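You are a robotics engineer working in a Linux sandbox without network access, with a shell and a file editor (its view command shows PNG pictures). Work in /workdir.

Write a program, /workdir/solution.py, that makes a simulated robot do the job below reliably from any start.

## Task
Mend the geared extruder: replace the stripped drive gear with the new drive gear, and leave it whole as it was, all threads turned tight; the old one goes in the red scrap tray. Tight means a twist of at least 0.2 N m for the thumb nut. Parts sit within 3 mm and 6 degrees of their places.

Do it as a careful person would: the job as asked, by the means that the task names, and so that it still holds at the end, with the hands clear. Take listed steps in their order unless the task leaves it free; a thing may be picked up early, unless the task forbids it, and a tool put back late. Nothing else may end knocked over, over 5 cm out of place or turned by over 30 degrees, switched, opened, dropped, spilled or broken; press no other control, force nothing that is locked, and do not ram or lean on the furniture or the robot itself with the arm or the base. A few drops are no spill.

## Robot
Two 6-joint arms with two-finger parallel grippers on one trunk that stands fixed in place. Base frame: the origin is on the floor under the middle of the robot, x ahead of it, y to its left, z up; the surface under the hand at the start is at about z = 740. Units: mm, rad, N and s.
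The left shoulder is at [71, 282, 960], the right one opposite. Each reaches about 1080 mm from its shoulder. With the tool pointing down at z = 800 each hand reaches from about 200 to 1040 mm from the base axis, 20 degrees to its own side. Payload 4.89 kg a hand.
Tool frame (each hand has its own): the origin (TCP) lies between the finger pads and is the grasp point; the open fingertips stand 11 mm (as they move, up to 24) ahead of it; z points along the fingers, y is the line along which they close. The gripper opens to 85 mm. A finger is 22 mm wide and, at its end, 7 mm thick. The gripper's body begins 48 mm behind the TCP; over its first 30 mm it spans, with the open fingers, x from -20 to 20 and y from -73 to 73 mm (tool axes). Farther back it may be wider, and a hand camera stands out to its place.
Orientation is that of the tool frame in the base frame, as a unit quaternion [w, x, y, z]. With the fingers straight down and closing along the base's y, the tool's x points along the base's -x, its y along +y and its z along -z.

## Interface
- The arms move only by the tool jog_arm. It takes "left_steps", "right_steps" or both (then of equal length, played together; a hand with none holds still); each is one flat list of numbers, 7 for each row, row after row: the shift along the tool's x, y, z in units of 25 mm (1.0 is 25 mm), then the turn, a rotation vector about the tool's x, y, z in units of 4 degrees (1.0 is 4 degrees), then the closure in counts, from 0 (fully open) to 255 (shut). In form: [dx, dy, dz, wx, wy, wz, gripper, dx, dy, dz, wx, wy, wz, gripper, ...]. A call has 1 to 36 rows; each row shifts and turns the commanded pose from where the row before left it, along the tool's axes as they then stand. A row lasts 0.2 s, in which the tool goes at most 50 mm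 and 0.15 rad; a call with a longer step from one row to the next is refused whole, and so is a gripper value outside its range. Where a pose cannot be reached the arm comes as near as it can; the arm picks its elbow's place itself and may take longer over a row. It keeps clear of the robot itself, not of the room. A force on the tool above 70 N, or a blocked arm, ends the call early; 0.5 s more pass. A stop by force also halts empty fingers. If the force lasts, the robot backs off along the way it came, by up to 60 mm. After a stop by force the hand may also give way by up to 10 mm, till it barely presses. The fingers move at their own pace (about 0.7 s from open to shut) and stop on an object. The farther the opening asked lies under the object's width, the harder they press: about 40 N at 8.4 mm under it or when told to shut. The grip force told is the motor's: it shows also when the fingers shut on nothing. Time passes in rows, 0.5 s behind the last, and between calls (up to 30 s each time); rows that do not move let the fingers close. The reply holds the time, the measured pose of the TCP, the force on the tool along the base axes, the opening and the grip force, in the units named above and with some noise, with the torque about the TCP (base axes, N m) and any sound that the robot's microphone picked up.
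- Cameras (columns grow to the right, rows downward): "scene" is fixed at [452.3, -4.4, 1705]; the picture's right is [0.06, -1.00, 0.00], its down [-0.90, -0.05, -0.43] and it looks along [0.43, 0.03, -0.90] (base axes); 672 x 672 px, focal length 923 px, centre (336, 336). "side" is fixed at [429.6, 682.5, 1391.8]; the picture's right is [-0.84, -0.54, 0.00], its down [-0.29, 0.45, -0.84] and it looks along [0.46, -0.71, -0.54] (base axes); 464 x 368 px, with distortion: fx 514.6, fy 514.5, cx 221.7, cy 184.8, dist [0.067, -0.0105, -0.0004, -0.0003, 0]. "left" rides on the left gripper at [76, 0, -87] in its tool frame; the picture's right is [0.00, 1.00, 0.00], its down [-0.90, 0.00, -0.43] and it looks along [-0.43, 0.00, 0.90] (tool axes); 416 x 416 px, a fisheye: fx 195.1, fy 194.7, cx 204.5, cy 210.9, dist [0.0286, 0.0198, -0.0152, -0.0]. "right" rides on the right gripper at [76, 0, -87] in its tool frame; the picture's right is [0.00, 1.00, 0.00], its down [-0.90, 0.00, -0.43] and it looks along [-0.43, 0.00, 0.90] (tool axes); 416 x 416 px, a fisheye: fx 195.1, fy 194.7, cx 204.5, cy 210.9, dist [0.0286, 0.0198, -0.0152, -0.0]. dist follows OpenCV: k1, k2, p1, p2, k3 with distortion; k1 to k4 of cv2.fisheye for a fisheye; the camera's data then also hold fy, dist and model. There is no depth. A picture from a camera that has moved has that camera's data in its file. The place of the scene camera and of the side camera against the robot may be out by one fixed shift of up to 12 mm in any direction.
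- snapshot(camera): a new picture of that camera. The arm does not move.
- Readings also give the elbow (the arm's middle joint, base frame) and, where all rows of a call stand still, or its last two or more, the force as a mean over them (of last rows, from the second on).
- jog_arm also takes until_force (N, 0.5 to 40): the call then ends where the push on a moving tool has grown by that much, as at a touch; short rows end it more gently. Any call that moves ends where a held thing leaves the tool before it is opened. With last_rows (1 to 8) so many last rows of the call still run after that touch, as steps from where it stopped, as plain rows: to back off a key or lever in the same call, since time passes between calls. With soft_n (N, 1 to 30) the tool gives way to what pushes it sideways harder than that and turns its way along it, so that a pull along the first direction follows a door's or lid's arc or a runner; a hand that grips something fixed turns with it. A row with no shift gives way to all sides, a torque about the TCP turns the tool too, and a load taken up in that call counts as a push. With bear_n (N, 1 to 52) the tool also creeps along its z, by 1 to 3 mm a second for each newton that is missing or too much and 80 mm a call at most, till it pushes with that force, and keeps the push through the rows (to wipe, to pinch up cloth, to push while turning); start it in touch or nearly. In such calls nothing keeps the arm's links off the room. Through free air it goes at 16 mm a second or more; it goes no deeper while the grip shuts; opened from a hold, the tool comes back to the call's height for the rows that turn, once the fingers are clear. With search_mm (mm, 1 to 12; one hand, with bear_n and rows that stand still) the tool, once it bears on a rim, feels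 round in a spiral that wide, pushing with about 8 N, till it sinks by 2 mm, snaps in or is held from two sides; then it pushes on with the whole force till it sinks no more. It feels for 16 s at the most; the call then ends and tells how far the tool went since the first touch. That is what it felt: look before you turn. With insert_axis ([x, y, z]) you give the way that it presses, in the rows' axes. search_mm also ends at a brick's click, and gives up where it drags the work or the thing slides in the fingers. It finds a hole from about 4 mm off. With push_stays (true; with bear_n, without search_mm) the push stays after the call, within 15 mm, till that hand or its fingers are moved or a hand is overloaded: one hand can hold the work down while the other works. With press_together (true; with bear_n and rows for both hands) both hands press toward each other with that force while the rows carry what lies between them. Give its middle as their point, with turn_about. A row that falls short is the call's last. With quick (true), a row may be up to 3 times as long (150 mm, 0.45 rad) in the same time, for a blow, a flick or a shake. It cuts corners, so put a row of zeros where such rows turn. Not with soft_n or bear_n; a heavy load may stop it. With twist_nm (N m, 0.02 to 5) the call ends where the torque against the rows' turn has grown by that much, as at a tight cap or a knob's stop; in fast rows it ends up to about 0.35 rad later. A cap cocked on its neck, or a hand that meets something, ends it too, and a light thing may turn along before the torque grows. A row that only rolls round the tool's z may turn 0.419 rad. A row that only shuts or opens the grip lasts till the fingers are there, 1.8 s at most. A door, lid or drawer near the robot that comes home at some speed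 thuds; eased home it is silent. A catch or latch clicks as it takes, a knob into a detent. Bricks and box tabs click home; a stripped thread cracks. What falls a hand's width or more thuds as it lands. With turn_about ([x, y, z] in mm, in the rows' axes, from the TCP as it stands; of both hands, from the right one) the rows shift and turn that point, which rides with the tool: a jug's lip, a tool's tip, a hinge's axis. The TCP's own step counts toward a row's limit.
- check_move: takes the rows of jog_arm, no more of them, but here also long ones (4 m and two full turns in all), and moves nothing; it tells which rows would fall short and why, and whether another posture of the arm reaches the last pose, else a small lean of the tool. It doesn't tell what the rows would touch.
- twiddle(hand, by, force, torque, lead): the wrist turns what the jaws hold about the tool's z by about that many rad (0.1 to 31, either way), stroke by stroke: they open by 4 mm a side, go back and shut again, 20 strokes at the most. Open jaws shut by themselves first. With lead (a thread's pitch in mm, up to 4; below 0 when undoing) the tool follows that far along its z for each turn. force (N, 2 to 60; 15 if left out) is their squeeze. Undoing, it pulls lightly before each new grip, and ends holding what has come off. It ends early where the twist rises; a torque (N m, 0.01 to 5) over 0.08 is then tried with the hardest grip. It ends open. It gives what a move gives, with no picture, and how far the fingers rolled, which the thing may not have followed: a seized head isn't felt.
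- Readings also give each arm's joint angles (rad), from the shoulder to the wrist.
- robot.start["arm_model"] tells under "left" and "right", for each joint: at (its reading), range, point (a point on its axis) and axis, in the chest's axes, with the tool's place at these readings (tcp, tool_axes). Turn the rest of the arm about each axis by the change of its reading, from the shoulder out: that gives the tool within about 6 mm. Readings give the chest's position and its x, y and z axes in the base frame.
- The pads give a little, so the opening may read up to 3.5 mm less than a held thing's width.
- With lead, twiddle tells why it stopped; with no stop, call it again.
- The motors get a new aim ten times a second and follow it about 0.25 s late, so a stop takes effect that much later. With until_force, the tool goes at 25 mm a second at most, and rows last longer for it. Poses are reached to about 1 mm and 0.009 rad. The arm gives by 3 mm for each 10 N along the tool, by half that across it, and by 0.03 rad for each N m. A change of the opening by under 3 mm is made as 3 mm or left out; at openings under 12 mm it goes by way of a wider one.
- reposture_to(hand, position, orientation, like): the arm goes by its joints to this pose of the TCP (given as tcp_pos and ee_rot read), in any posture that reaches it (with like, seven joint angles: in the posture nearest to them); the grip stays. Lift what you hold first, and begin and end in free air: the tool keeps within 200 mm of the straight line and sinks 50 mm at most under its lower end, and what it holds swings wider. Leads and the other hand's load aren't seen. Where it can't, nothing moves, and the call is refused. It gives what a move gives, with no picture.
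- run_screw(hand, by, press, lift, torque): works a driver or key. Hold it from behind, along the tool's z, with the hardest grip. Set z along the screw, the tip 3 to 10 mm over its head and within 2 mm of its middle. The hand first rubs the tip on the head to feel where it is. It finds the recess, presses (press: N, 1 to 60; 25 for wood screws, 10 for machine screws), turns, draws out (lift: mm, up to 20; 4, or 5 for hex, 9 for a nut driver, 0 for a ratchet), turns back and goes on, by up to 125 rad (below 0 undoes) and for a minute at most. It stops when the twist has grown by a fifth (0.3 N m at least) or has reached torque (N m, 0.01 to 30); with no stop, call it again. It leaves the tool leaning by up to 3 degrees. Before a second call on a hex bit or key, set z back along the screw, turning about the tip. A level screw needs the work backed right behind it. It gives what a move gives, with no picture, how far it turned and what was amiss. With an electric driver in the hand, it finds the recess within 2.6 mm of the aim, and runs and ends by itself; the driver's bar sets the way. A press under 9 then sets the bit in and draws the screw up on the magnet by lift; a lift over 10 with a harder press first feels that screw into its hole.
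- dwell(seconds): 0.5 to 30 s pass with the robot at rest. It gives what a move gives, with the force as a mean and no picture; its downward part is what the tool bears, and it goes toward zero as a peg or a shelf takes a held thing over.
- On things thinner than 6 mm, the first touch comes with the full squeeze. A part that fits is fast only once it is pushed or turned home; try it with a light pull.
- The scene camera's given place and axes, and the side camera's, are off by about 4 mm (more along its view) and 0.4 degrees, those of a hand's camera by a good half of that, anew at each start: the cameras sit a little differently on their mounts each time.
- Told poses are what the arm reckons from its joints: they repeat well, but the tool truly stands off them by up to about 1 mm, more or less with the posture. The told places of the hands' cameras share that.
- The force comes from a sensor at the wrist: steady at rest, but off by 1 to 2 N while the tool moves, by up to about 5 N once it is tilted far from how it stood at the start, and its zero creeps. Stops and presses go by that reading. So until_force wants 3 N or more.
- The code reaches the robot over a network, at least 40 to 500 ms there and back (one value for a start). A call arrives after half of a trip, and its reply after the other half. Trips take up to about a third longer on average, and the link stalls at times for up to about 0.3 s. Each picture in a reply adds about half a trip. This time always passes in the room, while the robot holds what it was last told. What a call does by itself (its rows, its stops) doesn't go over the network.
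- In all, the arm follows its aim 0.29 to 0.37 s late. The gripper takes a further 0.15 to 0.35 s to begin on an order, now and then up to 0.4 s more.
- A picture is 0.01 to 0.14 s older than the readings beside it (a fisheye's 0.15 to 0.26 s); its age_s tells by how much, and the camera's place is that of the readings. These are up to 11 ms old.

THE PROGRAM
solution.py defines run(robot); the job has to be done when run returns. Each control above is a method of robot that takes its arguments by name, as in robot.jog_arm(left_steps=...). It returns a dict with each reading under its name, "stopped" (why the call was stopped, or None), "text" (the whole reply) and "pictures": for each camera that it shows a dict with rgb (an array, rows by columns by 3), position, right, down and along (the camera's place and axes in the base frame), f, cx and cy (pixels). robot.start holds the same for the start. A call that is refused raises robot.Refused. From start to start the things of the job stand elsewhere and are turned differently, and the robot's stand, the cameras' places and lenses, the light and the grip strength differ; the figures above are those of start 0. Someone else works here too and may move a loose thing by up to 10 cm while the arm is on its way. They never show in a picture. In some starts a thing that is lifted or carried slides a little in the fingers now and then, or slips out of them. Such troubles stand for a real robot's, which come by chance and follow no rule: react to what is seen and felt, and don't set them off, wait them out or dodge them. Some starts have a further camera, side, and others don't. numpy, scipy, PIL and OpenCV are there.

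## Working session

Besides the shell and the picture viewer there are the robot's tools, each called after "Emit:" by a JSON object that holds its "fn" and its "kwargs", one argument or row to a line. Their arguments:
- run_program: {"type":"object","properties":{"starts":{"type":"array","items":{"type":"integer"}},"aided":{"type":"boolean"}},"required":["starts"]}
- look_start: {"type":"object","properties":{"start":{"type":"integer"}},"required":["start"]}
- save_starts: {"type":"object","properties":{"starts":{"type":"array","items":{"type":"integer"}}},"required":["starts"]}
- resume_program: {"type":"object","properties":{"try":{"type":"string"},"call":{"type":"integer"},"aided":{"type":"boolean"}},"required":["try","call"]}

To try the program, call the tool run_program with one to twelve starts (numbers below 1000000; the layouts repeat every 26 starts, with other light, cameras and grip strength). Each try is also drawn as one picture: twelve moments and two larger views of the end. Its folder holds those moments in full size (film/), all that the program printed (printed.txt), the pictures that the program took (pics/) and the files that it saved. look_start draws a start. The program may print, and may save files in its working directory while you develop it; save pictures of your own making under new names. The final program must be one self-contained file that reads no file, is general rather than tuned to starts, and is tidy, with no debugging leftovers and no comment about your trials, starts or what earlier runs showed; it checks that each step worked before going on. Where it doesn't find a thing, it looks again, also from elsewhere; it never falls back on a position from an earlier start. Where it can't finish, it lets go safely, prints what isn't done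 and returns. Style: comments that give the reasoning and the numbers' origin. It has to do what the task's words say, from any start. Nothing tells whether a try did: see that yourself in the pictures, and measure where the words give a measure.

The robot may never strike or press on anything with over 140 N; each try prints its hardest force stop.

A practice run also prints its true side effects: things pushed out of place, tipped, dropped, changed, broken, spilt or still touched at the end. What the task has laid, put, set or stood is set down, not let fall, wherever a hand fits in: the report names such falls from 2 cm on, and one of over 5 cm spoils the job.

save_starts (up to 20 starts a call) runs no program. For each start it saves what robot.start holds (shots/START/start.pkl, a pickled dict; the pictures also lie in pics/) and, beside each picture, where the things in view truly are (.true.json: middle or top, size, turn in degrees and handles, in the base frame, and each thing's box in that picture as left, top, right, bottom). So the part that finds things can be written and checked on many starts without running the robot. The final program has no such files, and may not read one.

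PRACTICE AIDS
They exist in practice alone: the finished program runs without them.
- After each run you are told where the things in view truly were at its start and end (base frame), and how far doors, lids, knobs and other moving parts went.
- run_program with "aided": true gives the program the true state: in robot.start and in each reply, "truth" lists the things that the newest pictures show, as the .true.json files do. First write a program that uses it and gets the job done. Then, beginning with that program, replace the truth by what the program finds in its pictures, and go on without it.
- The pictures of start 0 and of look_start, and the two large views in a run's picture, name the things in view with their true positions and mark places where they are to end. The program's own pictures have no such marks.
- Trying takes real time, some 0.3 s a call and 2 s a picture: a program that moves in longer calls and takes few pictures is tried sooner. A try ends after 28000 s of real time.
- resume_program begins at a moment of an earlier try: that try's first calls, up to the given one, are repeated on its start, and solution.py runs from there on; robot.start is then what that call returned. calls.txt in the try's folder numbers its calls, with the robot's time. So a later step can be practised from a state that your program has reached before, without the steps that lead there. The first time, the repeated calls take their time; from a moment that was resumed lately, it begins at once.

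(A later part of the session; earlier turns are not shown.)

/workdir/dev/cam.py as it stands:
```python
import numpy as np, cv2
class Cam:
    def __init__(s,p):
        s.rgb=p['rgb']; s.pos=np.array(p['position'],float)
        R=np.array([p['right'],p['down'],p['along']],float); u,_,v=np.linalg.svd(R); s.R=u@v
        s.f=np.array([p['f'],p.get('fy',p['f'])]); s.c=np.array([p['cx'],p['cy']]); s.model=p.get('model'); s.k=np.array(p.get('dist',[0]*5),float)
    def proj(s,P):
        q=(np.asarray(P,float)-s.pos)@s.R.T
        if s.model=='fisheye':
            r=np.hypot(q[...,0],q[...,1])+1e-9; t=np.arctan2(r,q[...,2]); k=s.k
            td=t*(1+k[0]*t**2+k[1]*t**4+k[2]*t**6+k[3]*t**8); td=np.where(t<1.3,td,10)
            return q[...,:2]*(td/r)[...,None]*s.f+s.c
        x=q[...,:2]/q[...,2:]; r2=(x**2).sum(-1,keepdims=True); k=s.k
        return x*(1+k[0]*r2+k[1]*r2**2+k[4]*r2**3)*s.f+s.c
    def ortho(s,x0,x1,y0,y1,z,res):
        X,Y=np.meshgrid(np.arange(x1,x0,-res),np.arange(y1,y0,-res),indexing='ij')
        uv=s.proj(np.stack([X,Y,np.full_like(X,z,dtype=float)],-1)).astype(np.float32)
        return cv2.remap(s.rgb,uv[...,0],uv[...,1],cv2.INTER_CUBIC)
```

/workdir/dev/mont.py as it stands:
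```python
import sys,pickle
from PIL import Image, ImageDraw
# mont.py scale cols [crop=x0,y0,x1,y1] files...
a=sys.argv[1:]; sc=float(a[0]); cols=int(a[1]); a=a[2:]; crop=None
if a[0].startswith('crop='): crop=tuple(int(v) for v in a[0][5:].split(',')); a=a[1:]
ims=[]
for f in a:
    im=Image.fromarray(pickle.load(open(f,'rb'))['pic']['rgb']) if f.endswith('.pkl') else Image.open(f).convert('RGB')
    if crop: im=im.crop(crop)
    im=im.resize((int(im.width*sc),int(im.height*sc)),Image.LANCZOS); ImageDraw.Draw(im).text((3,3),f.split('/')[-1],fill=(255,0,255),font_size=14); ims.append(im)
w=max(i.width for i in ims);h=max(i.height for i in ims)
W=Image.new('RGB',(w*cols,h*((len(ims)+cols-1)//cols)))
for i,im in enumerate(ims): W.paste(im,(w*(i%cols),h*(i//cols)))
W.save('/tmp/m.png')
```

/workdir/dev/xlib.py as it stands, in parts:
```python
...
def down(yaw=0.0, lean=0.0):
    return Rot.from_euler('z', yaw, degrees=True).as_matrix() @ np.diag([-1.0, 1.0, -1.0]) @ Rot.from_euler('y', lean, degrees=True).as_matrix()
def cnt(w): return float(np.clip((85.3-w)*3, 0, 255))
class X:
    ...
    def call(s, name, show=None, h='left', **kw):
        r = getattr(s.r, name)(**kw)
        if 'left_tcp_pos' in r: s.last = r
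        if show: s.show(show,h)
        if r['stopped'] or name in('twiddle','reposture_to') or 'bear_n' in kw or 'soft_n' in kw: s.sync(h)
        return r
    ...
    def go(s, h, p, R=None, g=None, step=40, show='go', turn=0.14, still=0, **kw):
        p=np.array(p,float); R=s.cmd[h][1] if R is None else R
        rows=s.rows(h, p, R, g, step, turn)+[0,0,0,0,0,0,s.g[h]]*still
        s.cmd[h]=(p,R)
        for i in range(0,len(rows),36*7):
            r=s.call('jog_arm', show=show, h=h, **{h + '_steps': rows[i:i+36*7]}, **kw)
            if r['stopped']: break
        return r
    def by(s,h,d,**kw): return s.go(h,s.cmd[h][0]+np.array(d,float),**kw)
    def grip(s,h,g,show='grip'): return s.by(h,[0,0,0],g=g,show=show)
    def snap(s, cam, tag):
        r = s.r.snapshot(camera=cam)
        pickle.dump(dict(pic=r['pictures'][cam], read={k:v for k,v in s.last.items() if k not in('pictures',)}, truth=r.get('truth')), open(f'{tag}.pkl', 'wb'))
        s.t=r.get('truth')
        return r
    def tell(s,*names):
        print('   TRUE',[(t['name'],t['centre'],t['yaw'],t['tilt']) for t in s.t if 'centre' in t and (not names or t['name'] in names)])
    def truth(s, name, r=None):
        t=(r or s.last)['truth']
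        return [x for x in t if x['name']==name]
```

Emit:
{"fn": "resume_program", "kwargs": {
  "try": "005_start2",
  "call": 64,
  "aided": true
}}

```text
start 2: the program ran to its end; ended at 353 s after 25 calls; force stops 0; side effects: ex body is still touched; ex nut1 is still touched; picture: runs/006_start2/film.png
truly, at the start (base frame, mm): extruder body middle [738.0, 126.0, 791.0], turned -69.0 degrees; motor pinion middle [728.0, 159.0, 800.0], turned -69.0 degrees; new drive gear middle [891.0, -25.0, 753.0], turned 115.0 degrees; gear guard middle [740.0, 127.0, 823.0], turned -69.0 degrees; thumb nut middle [719.0, 181.0, 834.0], turned -69.0 degrees; thumb nut middle [761.0, 73.0, 834.0], turned -69.0 degrees; feed knob middle [740.0, 127.0, 839.0], turned -69.0 degrees; stripped drive gear middle [740.0, 127.0, 803.0], turned -61.0 degrees; red scrap tray top [884.0, -240.0, 744.0], turned -90.0 degrees
truly, at the end (base frame, mm): extruder body middle [572.0, 21.0, 791.0], turned -90.0 degrees; motor pinion middle [574.0, 55.0, 800.0], turned -90.0 degrees; new drive gear middle [891.0, -25.0, 753.0], turned 115.0 degrees; gear guard middle [574.0, 21.0, 823.0], turned -90.0 degrees; thumb nut middle [575.0, 270.0, 747.0], turned -102.0 degrees; thumb nut middle [575.0, -37.0, 834.0], turned -67.0 degrees; feed knob middle [574.0, 330.0, 749.0], turned -90.0 degrees; stripped drive gear middle [574.0, 21.0, 803.0], turned -82.0 degrees; red scrap tray top [884.0, -240.0, 744.0], turned -90.0 degrees; scrap tray middle [884.0, -240.0, 754.0], turned -90.0 degrees
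 78.6 894.1] e [0.1 0.3 0. ] [0. 0. 0.] F [-0.3, -0.1, -0.7] M [0.02, -0.02, -0.03] w 26.9 43.3
   TRUE [('thumb nut', [575.0, 79.0, 875.0], 28.0, 0), ('thumb nut', [575.0, -37.0, 834.0], -90.0, 0)]
go l t321 [574.9 270.9 900.9] e [-0.1  0.9  0.9] [ 0.3 -0.3  0.2] F [0.0, 0.3, -0.7] M [-0.03, -0.01, 0.01] w 26.9 42.8
go l t322 [573.9 270.5 780.6] e [-1.1  0.5  0.6] [ 0.3 -0.3  0.3] F [-0.1, 0.2, -0.3] M [-0.02, 0.02, 0.02] w 26.9 42.8
go l t325 [575.1 270.3 766.3] e [ 0.1  0.3 16.3] [ 0.3 -0.2  0.3] F [-0.1, -0.7, -0.3] M [0.1, -0.01, 0.01] w 26.9 43.0 stopped in row 7 (left hand): the force on the tool changed by as much as was asked; the commanded pose now lies on the row's line, as far along as the tool got
grip l t327 [575.  270.3 766.3] e [-0.1  0.   0. ] [0. 0. 0.] F [0.0, -0.6, -0.5] M [0.09, 0.01, 0.0] w 41.6 0.1
   TRUE [('thumb nut', [575.0, 270.0, 747.0], -102.0, 0), ('thumb nut', [575.0, -37.0, 834.0], -90.0, 0)]
go l t329 [574.6 271.6 896.6] e [-0.5  1.3  0.3] [ 0.  -0.1 -0. ] F [-0.5, -0.8, -0.3] M [0.11, -0.06, -0.01] w 41.6 0.1
go l t332 [573.6 -36.  890.8] e [-1.4  1.   0.8] [-0.   0.3  0. ] F [0.3, 2.8, -0.4] M [-0.05, 0.02, 0.01] w 41.3 0.1
go l t334 [575.1 -36.4 860.1] e [0.1 0.6 7.1] [-1.4  0.1 -0.1] F [-0.4, 2.0, 12.8] M [-0.57, 0.03, 0.0] w 41.6 0.7
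grip l t337 [574.6 -37.1 858.8] e [-0.4 -0.1  5.8] [-1.4 -0.  -0.2] F [-0.5, 0.4, 8.8] M [-0.67, 0.14, 0.24] w 27.2 43.0
turn l t339 [574.7 -37.1 858.8] e [-0.3 -0.1  5.8] [-0.9 -0.1 -0.9] F [0.2, 0.3, 8.4] M [-0.17, -0.1, -0.19] w 27.2 43.0
turn l t341 [574.6 -37.1 858.8] e [-0.4 -0.1  5.8] [-1.  -0.4 -0.8] F [-0.1, 0.8, 8.5] M [-0.34, -0.12, -0.36] w 27.2 42.8
turn l t342 [574.6 -37.  858.8] e [-0.4  0.   5.8] [-1.  -0.3 -0.5] F [-1.9, 1.2, 10.4] M [-0.3, -0.18, -0.19] w 27.2 42.7
turn l t344 [574.7 -37.  858.8] e [-0.3  0.   5.8] [-1.1 -0.2 -0.7] F [-0.3, 1.4, 8.0] M [-0.57, -0.2, -0.3] w 27.2 42.9
turn l t346 [574.6 -37.  858.7] e [-0.4  0.   5.7] [-1.  -0.4 -0.5] F [-0.9, 1.1, 8.1] M [-0.74, -0.22, -0.18] w 27.2 42.7
turn l t348 [574.5 -36.9 858.7] e [-0.5  0.1  5.7] [-1.  -0.3 -0.6] F [-0.9, 1.9, 8.3] M [-0.75, -0.26, -0.18] w 27.2 42.8
turn l t350 [574.5 -36.9 858.7] e [-0.5  0.1  5.7] [-1.  -0.4 -0.7] F [-1.7, 1.3, 8.2] M [-0.65, -0.27, -0.11] w 27.2 42.8
turn l t352 [574.5 -36.9 858.7] e [-0.5  0.1  5.7] [-1.  -0.4 -0.6] F [-1.3, 1.6, 8.1] M [-0.54, -0.26, -0.16] w 27.2 42.7
   TRUE [('thumb nut', [575.0, 270.0, 747.0], -102.0, 0), ('thumb nut', [575.0, -37.0, 834.0], -67.0, 0)]
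```

```bash
cd /workdir; d=$(ls -d runs/* | tail -1); echo $d; cut -c1-250 $d/printed.txt | head -14; cd $d; python3 ../../dev/mont.py 3 3 crop=110,140,310,320 d0.pkl d1.pkl d2.pkl d3.pkl d4.pkl d5.pkl
```

```text
runs/006_start2
go l t289 [574.5  79.1 858.3] e [-0.5  0.1  0.3] [-0.3 -0.2 -0.1] F [-0.5, 0.5, -0.7] M [-0.03, -0.04, 0.0] w 41.3 0.0
tw l t313 [574.8  78.3 864.1] e [-0.2 -0.7  6.1] [ -0.7  -0.7 130.1] F [-0.2, -0.2, -0.7] M [0.02, -0.02, -0.01] w 26.9 43.0 fingers rolled: -5.411 strokes: 3 stopped: it has come off its thread and is still held
   TRUE [('thumb nut', [575.0, 79.0, 845.0], 28.0, 0), ('thumb nut', [575.0, -37.0, 834.0], -90.0, 0)]
[-0.005, 0.906, -0.422, 0.005] [0.372, 0.459, 0.0, 1.759, 2.227, 1.581, 2.641]
go l t316 [574.9  78.6 894.1] e [0.1 0.3 0. ] [0. 0. 0.] F [-0.3, -0.1, -0.7] M [0.02, -0.02, -0.03] w 26.9 43.3
   TRUE [('thumb nut', [575.0, 79.0, 875.0], 28.0, 0), ('thumb nut', [575.0, -37.0, 834.0], -90.0, 0)]
go l t321 [574.9 270.9 900.9] e [-0.1  0.9  0.9] [ 0.3 -0.3  0.2] F [0.0, 0.3, -0.7] M [-0.03, -0.01, 0.01] w 26.9 42.8
go l t322 [573.9 270.5 780.6] e [-1.1  0.5  0.6] [ 0.3 -0.3  0.3] F [-0.1, 0.2, -0.3] M [-0.02, 0.02, 0.02] w 26.9 42.8
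go l t325 [575.1 270.3 766.3] e [ 0.1  0.3 16.3] [ 0.3 -0.2  0.3] F [-0.1, -0.7, -0.3] M [0.1, -0.01, 0.01] w 26.9 43.0 stopped in row 7 (left hand): the force on the tool changed by as much as was asked; the commanded pose now lies on the row's line
grip l t327 [575.  270.3 766.3] e [-0.1  0.   0. ] [0. 0. 0.] F [0.0, -0.6, -0.5] M [0.09, 0.01, 0.0] w 41.6 0.1
   TRUE [('thumb nut', [575.0, 270.0, 747.0], -102.0, 0), ('thumb nut', [575.0, -37.0, 834.0], -90.0, 0)]
go l t329 [574.6 271.6 896.6] e [-0.5  1.3  0.3] [ 0.  -0.1 -0. ] F [-0.5, -0.8, -0.3] M [0.11, -0.06, -0.01] w 41.6 0.1
go l t332 [573.6 -36.  890.8] e [-1.4  1.   0.8] [-0.   0.3  0. ] F [0.3, 2.8, -0.4] M [-0.05, 0.02, 0.01] w 41.3 0.1
go l t334 [575.1 -36.4 860.1] e [0.1 0.6 7.1] [-1.4  0.1 -0.1] F [-0.4, 2.0, 12.8] M [-0.57, 0.03, 0.0] w 41.6 0.7
```

View /tmp/m.png

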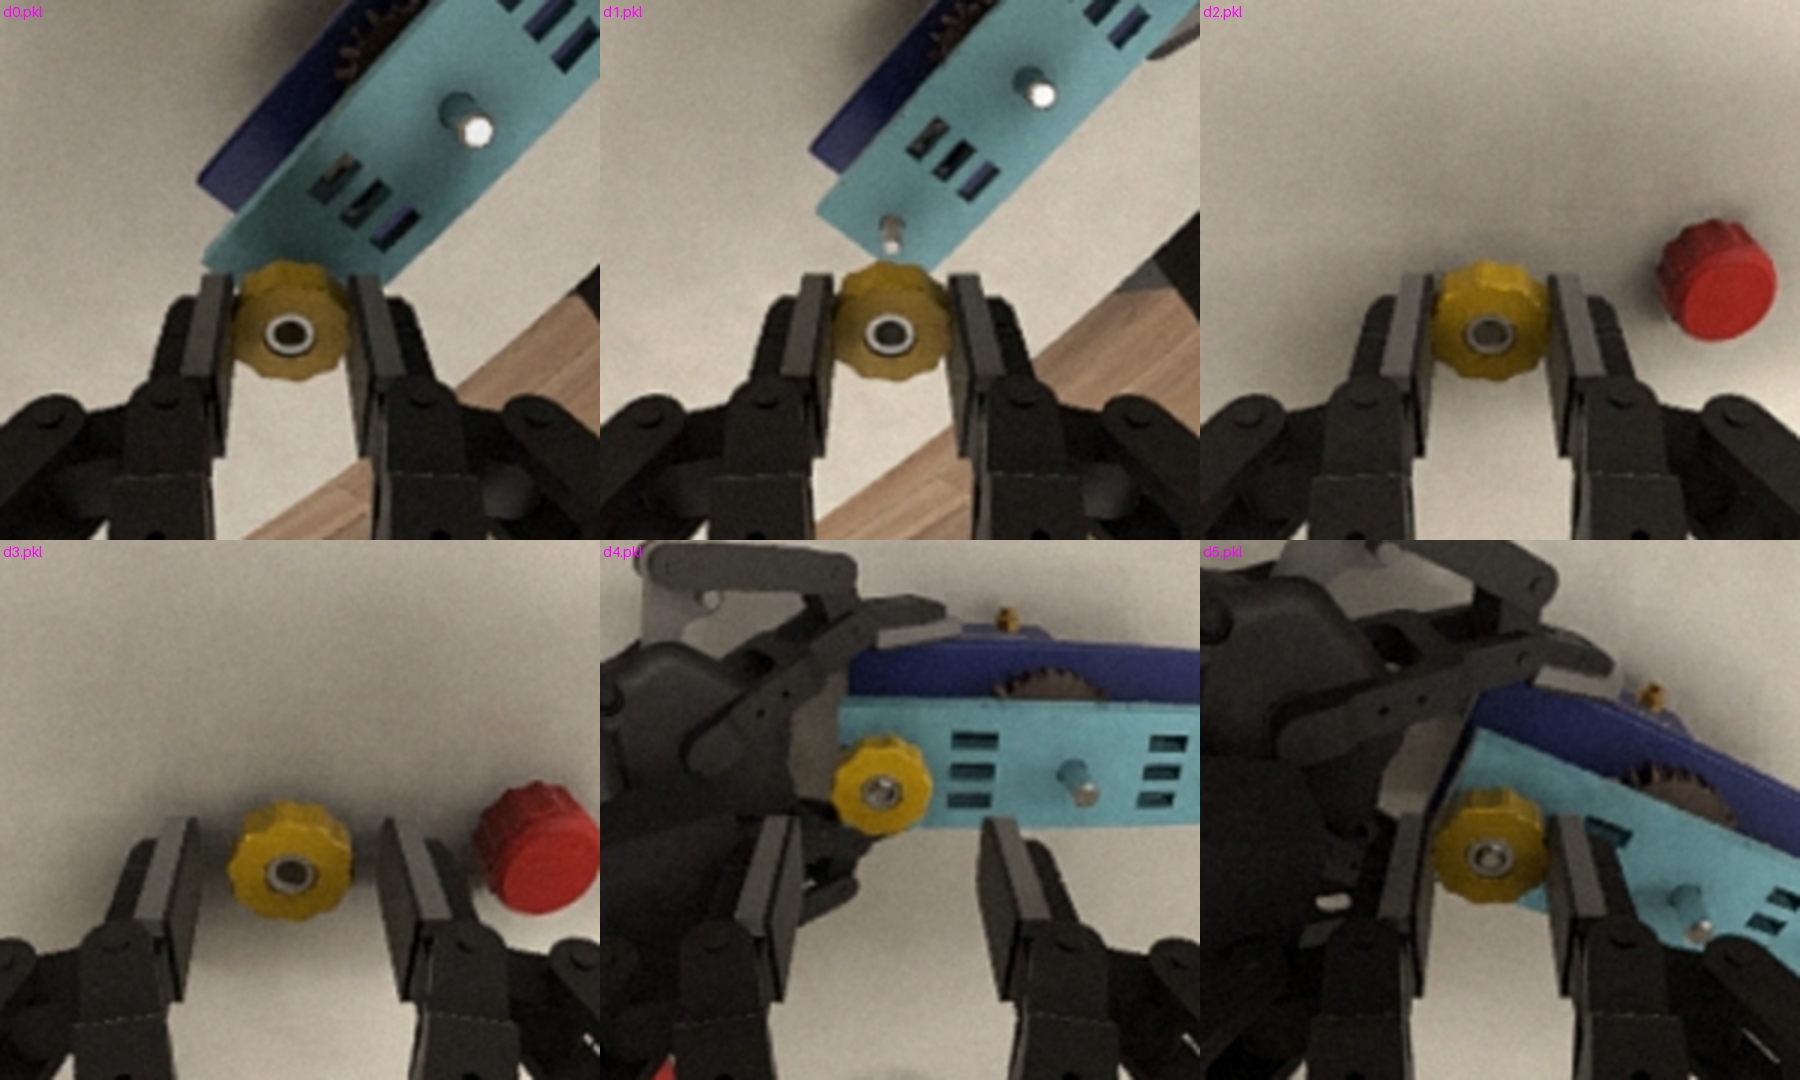

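```bash
cd /workdir; sed -n 74,78p runs/006_start2/calls.txt; cat > /tmp/m.py <<'E'
import time
def run(robot):
    x = X(robot,{'left':cnt(41.6),'right':255}); L='left'; R='right'
    S=np.array([574.5,21,0.])
    x.grip(R,0); H=down(90,-55); x.by(R,-H[:,2]*70,step=15); x.by(R,[0,-40,90]); x.go(R,[575,-150,920],down(0))
    H=down(-90,-55); p=S+[0,50,785]
    x.go(L,p-H[:,2]*70+[0,0,70],H,g=0); x.go(L,p-H[:,2]*70); x.go(L,p,step=8,until_force=8); x.grip(L,255)
    x.go(R,S+[0,-58,890],down(0),g=cnt(42)); x.snap(R,'e0'); x.tell('thumb nut','extruder body')
    x.go(R,S+[0,-58,853],step=10,until_force=5)
    t=time.time()
    for i in range(3):
        r=x.call('twiddle',show='tw',h=R,hand=R,by=-31,lead=-1.0,torque=0.6); print(r['right_joint angles'],time.time()-t)
        if r['right_gripper_force']>5: break
    x.g[R]=255
    x.by(R,[0,0,30],step=5)
    x.go(R,[575,-140,890],down(0)); x.go(R,[575,-140,780])
    x.go(R,[575,-140,750],step=3,until_force=4); x.grip(R,cnt(42)); x.snap(R,'e1'); x.tell('thumb nut'); x.by(R,[0,0,130])
    x.go(R,S+[0,0,890],down(0),g=0); x.snap(R,'e2')
    x.go(R,S+[0,0,890],down(90),g=cnt(55)); x.snap(R,'e3')
    x.go(R,S+[0,0,843.5],step=10,until_force=5); x.grip(R,255); x.snap(R,'e4')
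    x.by(R,[0,0,35],step=4,until_force=8); x.snap(R,'e5'); x.tell('gear guard')
    x.go(R,[575,-270,885]); x.go(R,[575,-270,775]); x.go(R,[575,-270,750],step=3,until_force=4); x.grip(R,cnt(55)); x.snap(R,'e6'); x.tell('gear guard'); x.by(R,[0,0,130])
    x.go(R,S+[0,0,880],down(90),g=0); x.snap(R,'e7')
    x.go(R,S+[0,0,880],down(0),g=0); x.snap(R,'e8')
    x.go(R,S+[0,0,860],down(0),g=cnt(30)); x.go(R,S+[0,0,810],step=4,until_force=4); x.by(R,[0,0,2.5]); x.grip(R,255); x.snap(R,'e9')
    x.by(R,[0,0,65],step=5,until_force=10); x.snap(R,'e10'); x.tell('stripped drive gear','motor pinion')
E
cat dev/xlib.py /tmp/m.py > solution.py
```

```text
74 326.9 s jog_arm
75 327.5 s snapshot
76 329.4 s jog_arm
77 332.1 s jog_arm
78 332.4 s snapshot
```

Emit:
{"fn": "resume_program", "kwargs": {
  "try": "006_start2",
  "call": 76,
  "aided": true
}}

```text
start 2: the program ran to its end; ended at 614 s after 47 calls; force stops 0; side effects: ex body is still touched; ex worn is still touched; picture: runs/007_start2/film.png
truly, at the start (base frame, mm): extruder body middle [738.0, 126.0, 791.0], turned -69.0 degrees; motor pinion middle [728.0, 159.0, 800.0], turned -69.0 degrees; new drive gear middle [891.0, -25.0, 753.0], turned 115.0 degrees; gear guard middle [740.0, 127.0, 823.0], turned -69.0 degrees; thumb nut middle [719.0, 181.0, 834.0], turned -69.0 degrees; thumb nut middle [761.0, 73.0, 834.0], turned -69.0 degrees; feed knob middle [740.0, 127.0, 839.0], turned -69.0 degrees; stripped drive gear middle [740.0, 127.0, 803.0], turned -61.0 degrees; red scrap tray top [884.0, -240.0, 744.0], turned -90.0 degrees
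truly, at the end (base frame, mm): extruder body middle [572.0, 20.0, 792.0], turned -90.0 degrees; motor pinion middle [574.0, 55.0, 801.0], turned -91.0 degrees; new drive gear middle [891.0, -25.0, 753.0], turned 115.0 degrees; gear guard middle [575.0, -271.0, 744.0], turned -90.0 degrees; thumb nut middle [575.0, 270.0, 747.0], turned -102.0 degrees; thumb nut middle [574.0, -140.0, 747.0], turned -88.0 degrees; feed knob middle [574.0, 330.0, 749.0], turned -90.0 degrees; stripped drive gear middle [574.0, 21.0, 869.0], turned -82.0 degrees; red scrap tray top [884.0, -240.0, 744.0], turned -90.0 degrees; scrap tray middle [884.0, -240.0, 754.0], turned -90.0 degrees
.   0. ] F [0.5, -0.2, 0.4] M [0.02, 0.07, -0.01] w 85.1 0.0
go r t573 [574.9  20.8 890.8] e [ 0.4 -0.2  0.8] [ 0.1  0.2 -0.3] F [0.1, 0.0, 0.9] M [-0.02, 0.0, -0.01] w 55.0 0.1
go r t577 [574.8  21.  843.8] e [0.3 0.  0.3] [ 0.1  0.1 -0.4] F [0.1, 0.7, 1.0] M [-0.1, 0.01, 0.01] w 55.0 0.1
grip r t579 [574.7  21.  843.8] e [0.2 0.  0.3] [ 0.1  0.1 -0.4] F [0.0, 0.5, 0.7] M [-0.06, 0.02, 0.02] w 40.0 42.2
go r t582 [574.6  21.1 879.3] e [0.1 0.1 0.8] [ 0.2  0.1 -0.4] F [-0.2, -0.3, 0.3] M [0.04, -0.01, -0.01] w 40.0 42.6
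   TRUE [('gear guard', [575.0, 21.0, 858.0], -90.0, 0)]
go r t586 [ 574.7 -270.5  885.1] e [-0.3 -0.5  0.1] [ 0.2  0.1 -0.4] F [-0.1, 0.8, 0.2] M [-0.13, 0.02, 0.01] w 40.0 42.5
go r t587 [ 575.  -269.9  774.6] e [ 0.   0.1 -0.4] [ 0.2 -0.  -0.4] F [0.1, 0.3, 0.9] M [-0.05, 0.02, 0.02] w 40.0 42.4
go r t589 [ 575.1 -270.2  764.8] e [ 0.1 -0.2 14.8] [ 0.2  0.1 -0.4] F [-0.1, -0.2, 0.8] M [0.0, -0.01, 0.02] w 40.0 42.3 stopped in row 6 (right hand): the force on the tool changed by as much as was asked; the commanded pose now lies on the row's line, as far along as the tool got
grip r t591 [ 575.1 -270.1  764.8] e [0.  0.1 0. ] [0. 0. 0.] F [-0.3, -0.5, 1.0] M [0.06, -0.04, 0.02] w 55.0 0.1
   TRUE [('gear guard', [575.0, -271.0, 744.0], -90.0, 0)]
go r t594 [ 575.  -270.1  895.5] e [-0.1  0.1  0.7] [-0.1 -0.1 -0. ] F [0.6, 0.2, 1.0] M [-0.04, 0.09, 0.01] w 55.0 0.1
go r t596 [573.   21.4 879.6] e [-1.5  0.4 -0.4] [ 0.1 -0.1  0. ] F [-0.1, 0.0, 1.0] M [0.01, -0.04, 0.02] w 85.1 0.0
go r t600 [573.3  21.  879.8] e [-1.2  0.  -0.2] [-0.2 -0.2  0.3] F [-0.1, 0.1, 0.5] M [-0.01, -0.01, 0.0] w 85.1 0.1
go r t603 [573.1  21.  859.9] e [-1.4  0.  -0.1] [-0.3 -0.1  0.3] F [0.2, -0.1, 0.9] M [0.01, 0.05, 0.02] w 29.4 0.1
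go r t606 [573.4  20.6 825.2] e [-1.1 -0.4 15.2] [-0.2 -0.1  0.3] F [0.1, 0.3, 0.3] M [-0.06, 0.03, 0.0] w 29.4 0.0 stopped in row 11 (right hand): the force on the tool changed by as much as was asked; the commanded pose now lies on the row's line, as far along as the tool got
go r t607 [573.6  20.8 827.3] e [ 0.2  0.2 -0.4] [0. 0. 0.] F [-0.1, -0.7, 0.7] M [0.1, -0.01, 0.0] w 29.4 0.1
grip r t609 [573.6  20.8 827.4] e [ 0.2  0.2 -0.3] [0. 0. 0.] F [-0.3, -0.3, 0.4] M [0.05, -0.03, 0.0] w 19.5 42.3
go r t613 [573.5  20.8 892.6] e [ 0.1  0.2 -0.1] [-0.1 -0.  -0. ] F [-0.5, 0.7, -0.5] M [-0.11, -0.06, -0.02] w 19.5 43.2
   TRUE [('motor pinion', [574.0, 55.0, 801.0], -91.0, 0), ('stripped drive gear', [574.0, 20.0, 869.0], -82.0, 0)]
```

```bash
cd /workdir; d=$(ls -d runs/* | tail -1); echo $d; sed 's/: the force on the tool.*//' $d/printed.txt | cut -c1-250 | head -40; tail -1 $d/calls.txt; cd $d; python3 ../../dev/mont.py 2.2 3 crop=90,100,330,320 e2.pkl e3.pkl e5.pkl e6.pkl e7.pkl e8.pkl e9.pkl e10.pkl e0.pkl
```

```text
runs/007_start2
grip r t331 [574.9 -29.9 785.9] e [0.1 0.  0.1] [0. 0. 0.] F [-0.7, -0.9, -0.9] M [0.24, 0.02, -0.03] w 85.1 0.0
go r t333 [574.3 -87.4 826.1] e [-0.5 -0.2  0.1] [0. 0. 0.] F [-0.6, -0.9, -0.9] M [0.22, 0.04, -0.03] w 85.1 0.1
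go r t335 [ 574.3 -127.3  916.1] e [-0.5 -0.1  0.1] [ 0.1 -0.1 -0. ] F [-0.8, -1.0, -1.1] M [0.24, 0.02, -0.05] w 85.1 0.1
go r t338 [ 574.  -150.1  919.8] e [-1.  -0.1 -0.2] [ 0.  -0.1 -0.1] F [0.4, 0.6, 0.6] M [-0.07, 0.07, 0.0] w 85.1 0.0
go l t342 [574.5 128.2 895.6] e [ 0.  -0.1  0.4] [-0.4  0.3 -0.3] F [0.7, 2.6, 0.1] M [-0.24, 0.03, 0.01] w 85.1 0.1
go l t344 [573.5 127.8 825.5] e [-1.  -0.5  0.3] [-0.4  0.3 -0.3] F [0.7, 1.8, 0.1] M [-0.18, 0.04, 0.01] w 85.1 0.1
go l t348 [573.8  69.3 785.2] e [-0.7 -1.7  0.2] [-0.3  0.3 -0.2] F [0.9, 1.6, 0.3] M [-0.15, 0.06, -0.04] w 85.1 0.0
grip l t350 [573.9  69.5 785.2] e [-0.6 -1.5  0.2] [-0.4  0.3 -0.3] F [0.9, 0.4, 0.9] M [-0.24, -0.11, -0.02] w 60.2 42.5
go r t352 [573.7 -36.9 889.8] e [-0.8  0.1 -0.2] [ 0.2 -0.3 -0.1] F [0.8, -0.1, -0.3] M [0.01, 0.1, 0.01] w 41.3 0.0
   TRUE [('extruder body', [572.0, 20.0, 791.0], -90.0, 0), ('thumb nut', [575.0, 270.0, 747.0], -102.0, 0), ('thumb nut', [574.0, -38.0, 834.0], -90.0, 0)]
go r t355 [574.4 -36.7 853.2] e [-0.1  0.3  0.2] [ 0.2 -0.3 -0.1] F [0.2, 0.4, 0.7] M [-0.07, 0.03, 0.02] w 41.3 0.0
tw r t425 [574.7 -37.6 856.3] e [ 0.2 -0.6  3.3] [  0.2  -1.3 179.2] F [-0.6, 0.5, 0.0] M [-0.06, -0.09, 0.01] w 41.3 0.1 fingers rolled: -15.708 strokes: 6
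[0.424, 0.515, 0.0, 1.688, 2.208, 1.557, -2.705] 340.5933463573456
tw r t490 [575.  -37.2 858.2] e [0.3 0.4 1.9] [-1.   0.2  0.5] F [-0.2, -0.4, 0.0] M [0.05, -0.02, 0.0] w 41.3 0.1 fingers rolled: -12.566 strokes: 5
[0.429, 0.518, 0.0, 1.676, 2.187, 1.573, -2.707] 616.3285038471222
tw r t551 [574.5 -37.6 866.3] e [-0.5 -0.4  8.1] [ 0.3 -0.6  0. ] F [0.1, 0.1, 0.4] M [-0.02, 0.01, -0.01] w 27.2 42.8 fingers rolled: -12.566 strokes: 5 stopped: it has come off its thread and is still held
[0.429, 0.503, 0.0, 1.677, 2.183, 1.571, -2.707] 881.0529708862305
go r t554 [574.3 -37.5 896.2] e [-0.2  0.1 -0.1] [0. 0. 0.] F [0.3, 0.4, 0.1] M [-0.06, 0.05, -0.01] w 27.2 42.7
go r t559 [ 574.6 -139.9  889.8] e [-0.4  0.1 -0.2] [-0.2  0.2  0.3] F [0.1, 0.3, 1.7] M [-0.05, 0.03, 0.0] w 27.2 42.7
go r t561 [ 573.9 -140.3  779.6] e [-1.1 -0.3 -0.4] [-0.2  0.2  0.3] F [0.0, 0.8, 0.3] M [-0.12, 0.0, 0.01] w 27.2 43.5
go r t563 [ 574.4 -140.2  768.5] e [-0.6 -0.2 18.5] [-0.2  0.2  0.3] F [0.7, 0.8, 1.7] M [-0.1, 0.06, 0.01] w 27.2 42.7 stopped in row 6 (right hand)
grip r t565 [ 574.3 -140.2  768.4] e [-0.1  0.  -0.1] [0. 0. 0.] F [0.3, 0.6, 1.3] M [-0.09, 0.04, 0.02] w 41.9 0.1
   TRUE [('thumb nut', [575.0, 270.0, 747.0], -102.0, 0), ('thumb nut', [574.0, -140.0, 747.0], -88.0, 0)]
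go r t567 [ 574.  -140.3  898.4] e [-0.4 -0.1 -0.1] [ 0.1 -0.1 -0. ] F [-0.1, -0.2, 0.3] M [0.03, -0.01, -0.02] w 41.9 0.1
go r t569 [575.1  21.3 890.8] e [0.6 0.3 0.8] [-0.1  0.   0. ] F [0.5, -0.2, 0.4] M [0.02, 0.07, -0.01] w 85.1 0.0
go r t573 [574.9  20.8 890.8] e [ 0.4 -0.2  0.8] [ 0.1  0.2 -0.3] F [0.1, 0.0, 0.9] M [-0.02, 0.0, -0.01] w 55.0 0.1
go r t577 [574.8  21.  843.8] e [0.3 0.  0.3] [ 0.1  0.1 -0.4] F [0.1, 0.7, 1.0] M [-0.1, 0.01, 0.01] w 55.0 0.1
grip r t579 [574.7  21.  843.8] e [0.2 0.  0.3] [ 0.1  0.1 -0.4] F [0.0, 0.5, 0.7] M [-0.06, 0.02, 0.02] w 40.0 42.2
go r t582 [574.6  21.1 879.3] e [0.1 0.1 0.8] [ 0.2  0.1 -0.4] F [-0.2, -0.3, 0.3] M [0.04, -0.01, -0.01] w 40.0 42.6
   TRUE [('gear guard', [575.0, 21.0, 858.0], -90.0, 0)]
go r t586 [ 574.7 -270.5  885.1] e [-0.3 -0.5  0.1] [ 0.2  0.1 -0.4] F [-0.1, 0.8, 0.2] M [-0.13, 0.02, 0.01] w 40.0 42.5
go r t587 [ 575.  -269.9  774.6] e [ 0.   0.1 -0.4] [ 0.2 -0.  -0.4] F [0.1, 0.3, 0.9] M [-0.05, 0.02, 0.02] w 40.0 42.4
go r t589 [ 575.1 -270.2  764.8] e [ 0.1 -0.2 14.8] [ 0.2  0.1 -0.4] F [-0.1, -0.2, 0.8] M [0.0, -0.01, 0.02] w 40.0 42.3 stopped in row 6 (right hand)
grip r t591 [ 575.1 -270.1  764.8] e [0.  0.1 0. ] [0. 0. 0.] F [-0.3, -0.5, 1.0] M [0.06, -0.04, 0.02] w 55.0 0.1
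   TRUE [('gear guard', [575.0, -271.0, 744.0], -90.0, 0)]
go r t594 [ 575.  -270.1  895.5] e [-0.1  0.1  0.7] [-0.1 -0.1 -0. ] F [0.6, 0.2, 1.0] M [-0.04, 0.09, 0.01] w 55.0 0.1
go r t596 [573.   21.4 879.6] e [-1.5  0.4 -0.4] [ 0.1 -0.1  0. ] F [-0.1, 0.0, 1.0] M [0.01, -0.04, 0.02] w 85.1 0.0
go r t600 [573.3  21.  879.8] e [-1.2  0.  -0.2] [-0.2 -0.2  0.3] F [-0.1, 0.1, 0.5] M [-0.01, -0.01, 0.0] w 85.1 0.1
go r t603 [573.1  21.  859.9] e [-1.4  0.  -0.1] [-0.3 -0.1  0.3] F [0.2, -0.1, 0.9] M [0.01, 0.05, 0.02] w 29.4 0.1
go r t606 [573.4  20.6 825.2] e [-1.1 -0.4 15.2] [-0.2 -0.1  0.3] F [0.1, 0.3, 0.3] M [-0.06, 0.03, 0.0] w 29.4 0.0 stopped in row 11 (right hand)
123 613.4 s snapshot
```

View /tmp/m.png

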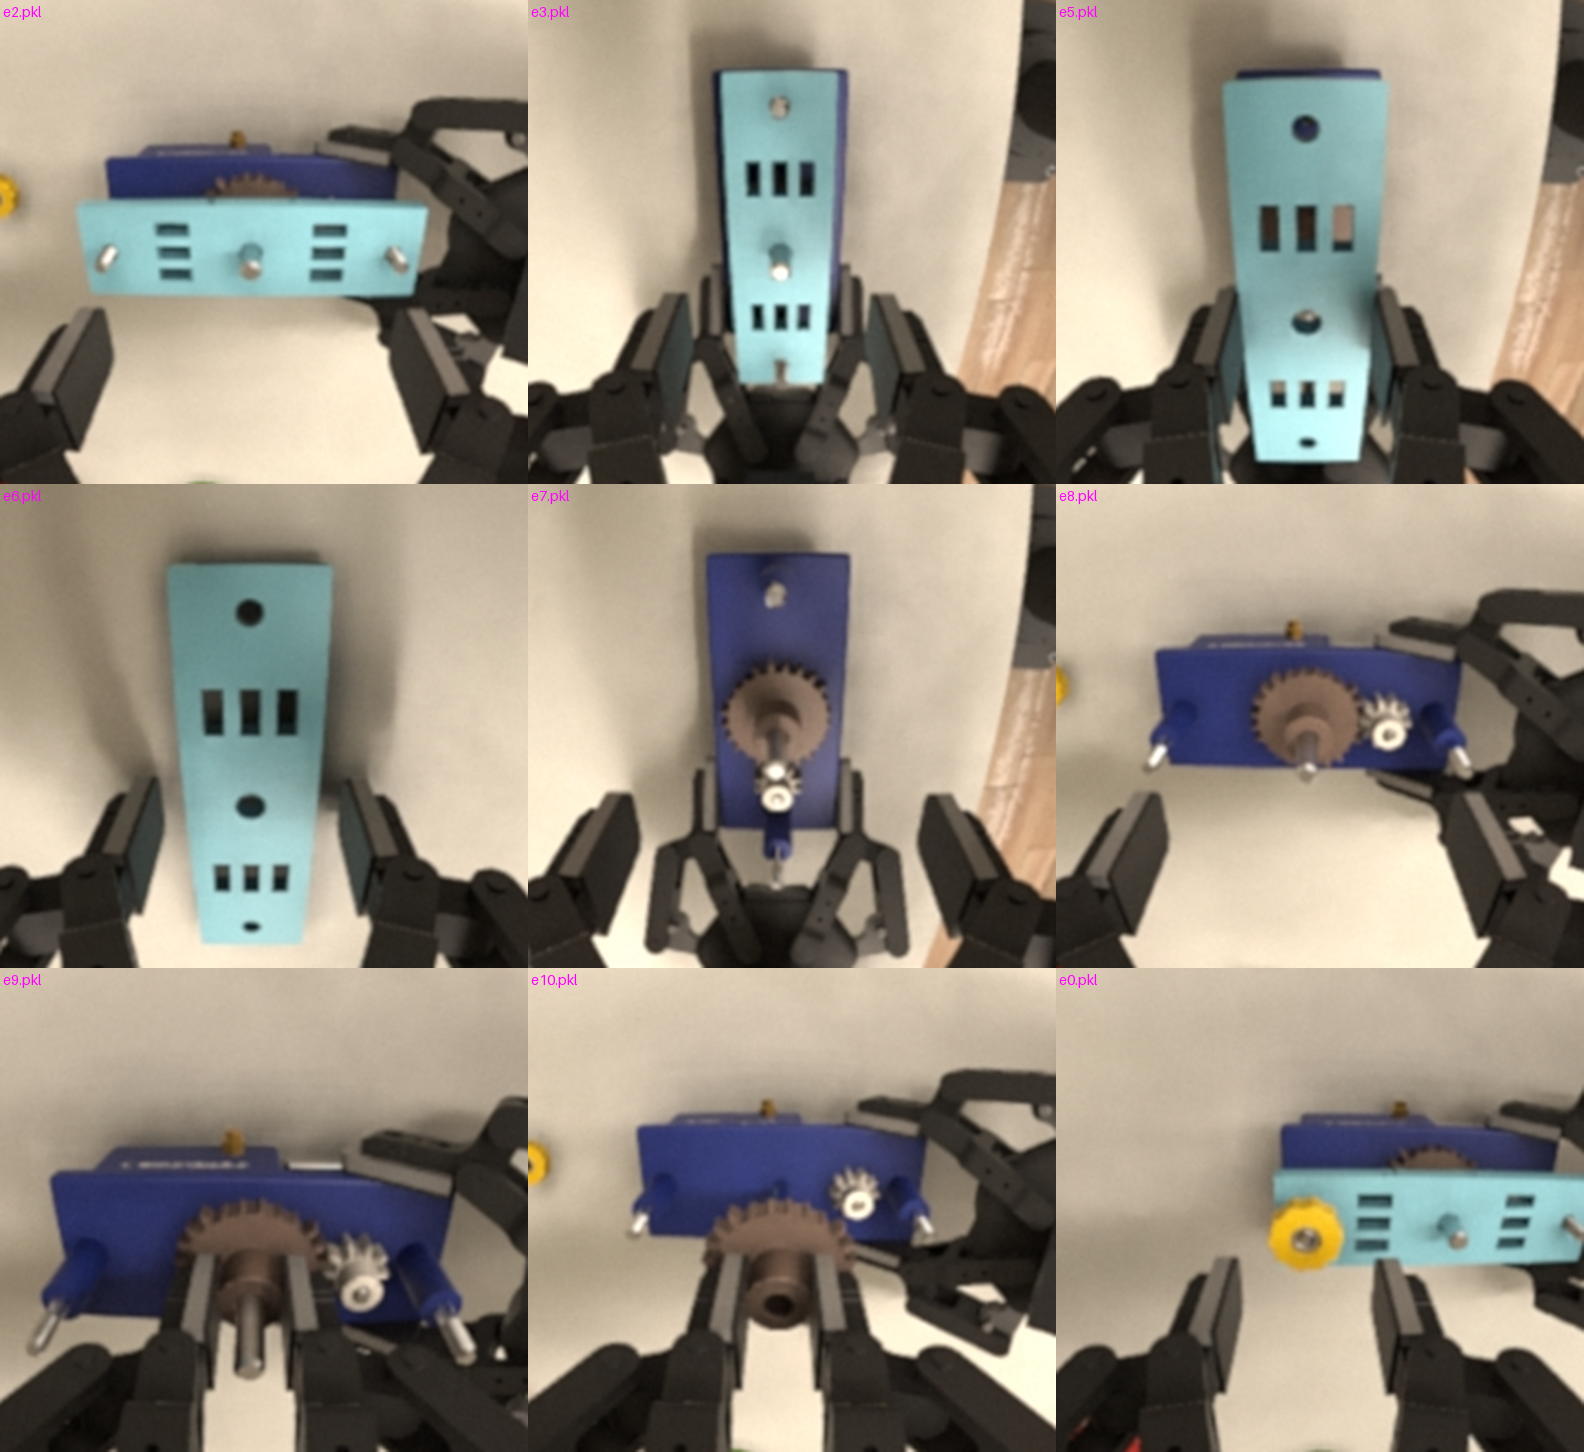

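```bash
cd /workdir; cat > /tmp/o.py <<'E'
import sys; sys.path.insert(0,'dev')
from cam import *; import pickle
def o(f,cx,cy,z,hx=35,hy=80,res=0.125):
    c=Cam(pickle.load(open('runs/'+f+'.pkl','rb'))['pic'])
    im=np.ascontiguousarray(c.ortho(cx-hx,cx+hx,cy-hy,cy+hy,z,res))
    H,W=im.shape[:2]
    for k in range(-hy,hy+1,5): cv2.line(im,(int(W/2+k/res),0),(int(W/2+k/res),14 if k%10==0 else 7),(255,0,255),1)
    for k in range(-hx,hx+1,5): cv2.line(im,(0,int(H/2+k/res)),(14 if k%10==0 else 7,int(H/2+k/res)),(255,0,255),1)
    return im
a=o('007_start2/e6',575,-270.5,748,hx=25); b=o('007_start2/e7',574.5,20.5,790); c=o('007_start2/e8',574.5,20.5,802)
cv2.imwrite('/tmp/m.png',np.vstack([a,b,c])[...,::-1])
g=a.astype(float); t=g[...,1]-g[...,0]
def runs(m):
    d=np.diff(np.r_[0,m.astype(int),0]); return list(zip(np.where(d>0)[0],np.where(d<0)[0]))
for row in (120,200,280):
    p=t[row-4:row+4].mean(0); print(row,[(round(u/8-80,1),round(v/8-80,1)) for u,v in runs(p>0.55*np.percentile(p,70))])
for col in (176,400,520,640,760,880,1104):
    p=t[:,col-4:col+4].mean(1); print(col,[(round(u/8-25,1),round(v/8-25,1)) for u,v in runs(p>0.55*np.percentile(p,70))])
E
python3 /tmp/o.py | sed 's/np.float64//g'
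```

```text
120 [((-68.1), (-35.5)), ((-24.1), (24.2)), ((37.5), (69.0))]
200 [((-68.4), (-35.1)), ((-24.2), (-2.9)), ((4.1), (24.2)), ((37.2), (54.1)), ((60.4), (69.1))]
280 [((-68.4), (-35.1)), ((-24.6), (24.2)), ((37.1), (69.1))]
176 [((-20.9), (-3.4)), ((0.1), (17.5))]
400 [((-21.1), (-13.4)), ((-9.0), (-3.9)), ((0.9), (6.1)), ((10.9), (18.1))]
520 [((-20.8), (17.9))]
640 [((-21.0), (-4.9)), ((2.2), (18.1))]
760 [((-20.9), (18.5))]
880 [((-20.8), (-13.5)), ((-8.5), (-3.6)), ((1.4), (6.2)), ((11.5), (18.6))]
1104 [((-20.5), (-4.2)), ((2.2), (18.6))]
```

View /tmp/m.png

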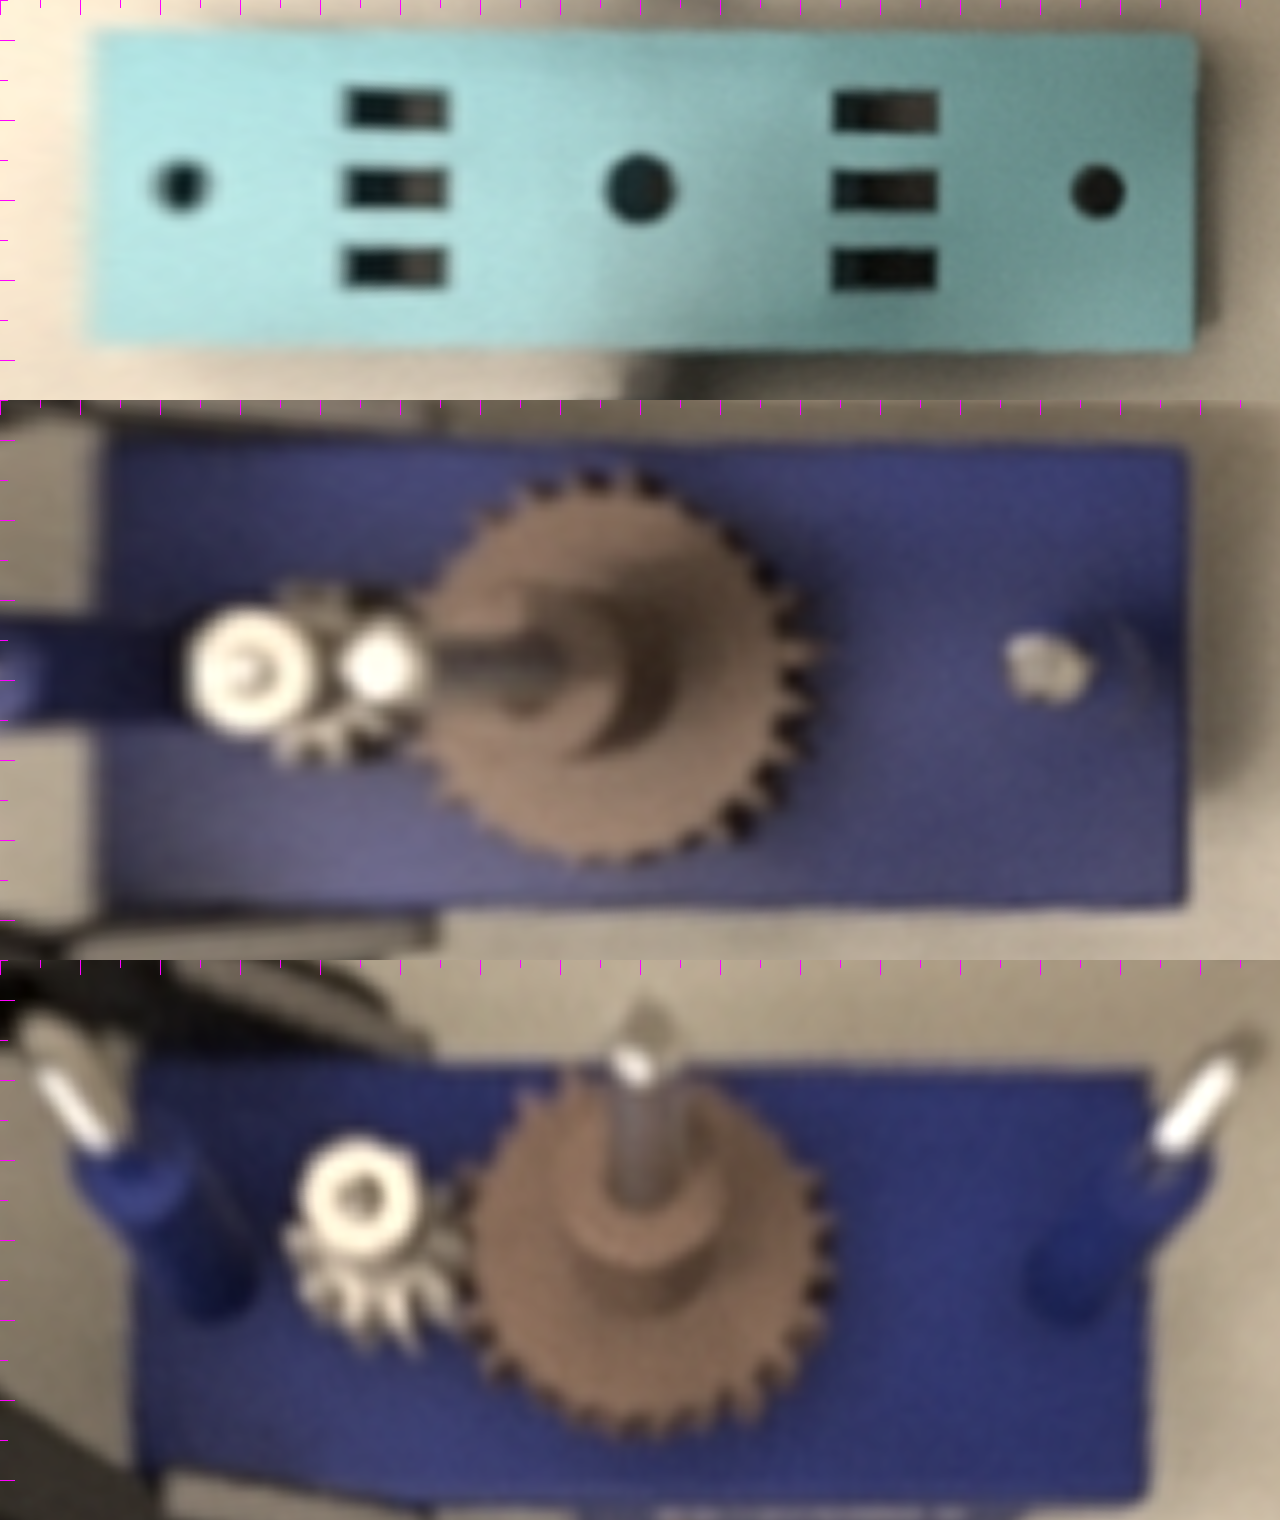

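```bash
cd /workdir; cat > /tmp/m.py <<'E'
import time
def run(robot):
    t0=time.time()
    x = X(robot); L='left'; R='right'
    k = np.array(x.truth('feed knob')[0]['centre']); yaw = x.truth('gear guard')[0]['yaw']
    x.go(R,[560,-300,1000],down(0),show=None)
    x.go(L, [k[0]-15,k[1],900], down(0), step=48, still=1,show=None); x.snap(L,'f0')
    x.go(L, [k[0]-15,k[1],900], down(-80), still=1, turn=0.41,show=None); x.snap(L,'f1')
    g=[t for t in robot.start['truth'] if t['name']=='new drive gear']
    if g:
        g=np.array(g[0]['centre'])
        if np.hypot(g[0]-60,g[1]-420)<915:
            x.go(L,[g[0],g[1],880],down(0),step=48,still=1,show=None); x.snap(L,'f2')
            x.go(L,[g[0],g[1],810],down(0),step=48,still=1,show=None); x.snap(L,'f3')
    print('T %.0f %.0f'%(t0%10000,time.time()%10000), x.last['time_s'])
E
cat dev/xlib.py /tmp/m.py > solution.py
```

```text
(no output)
```

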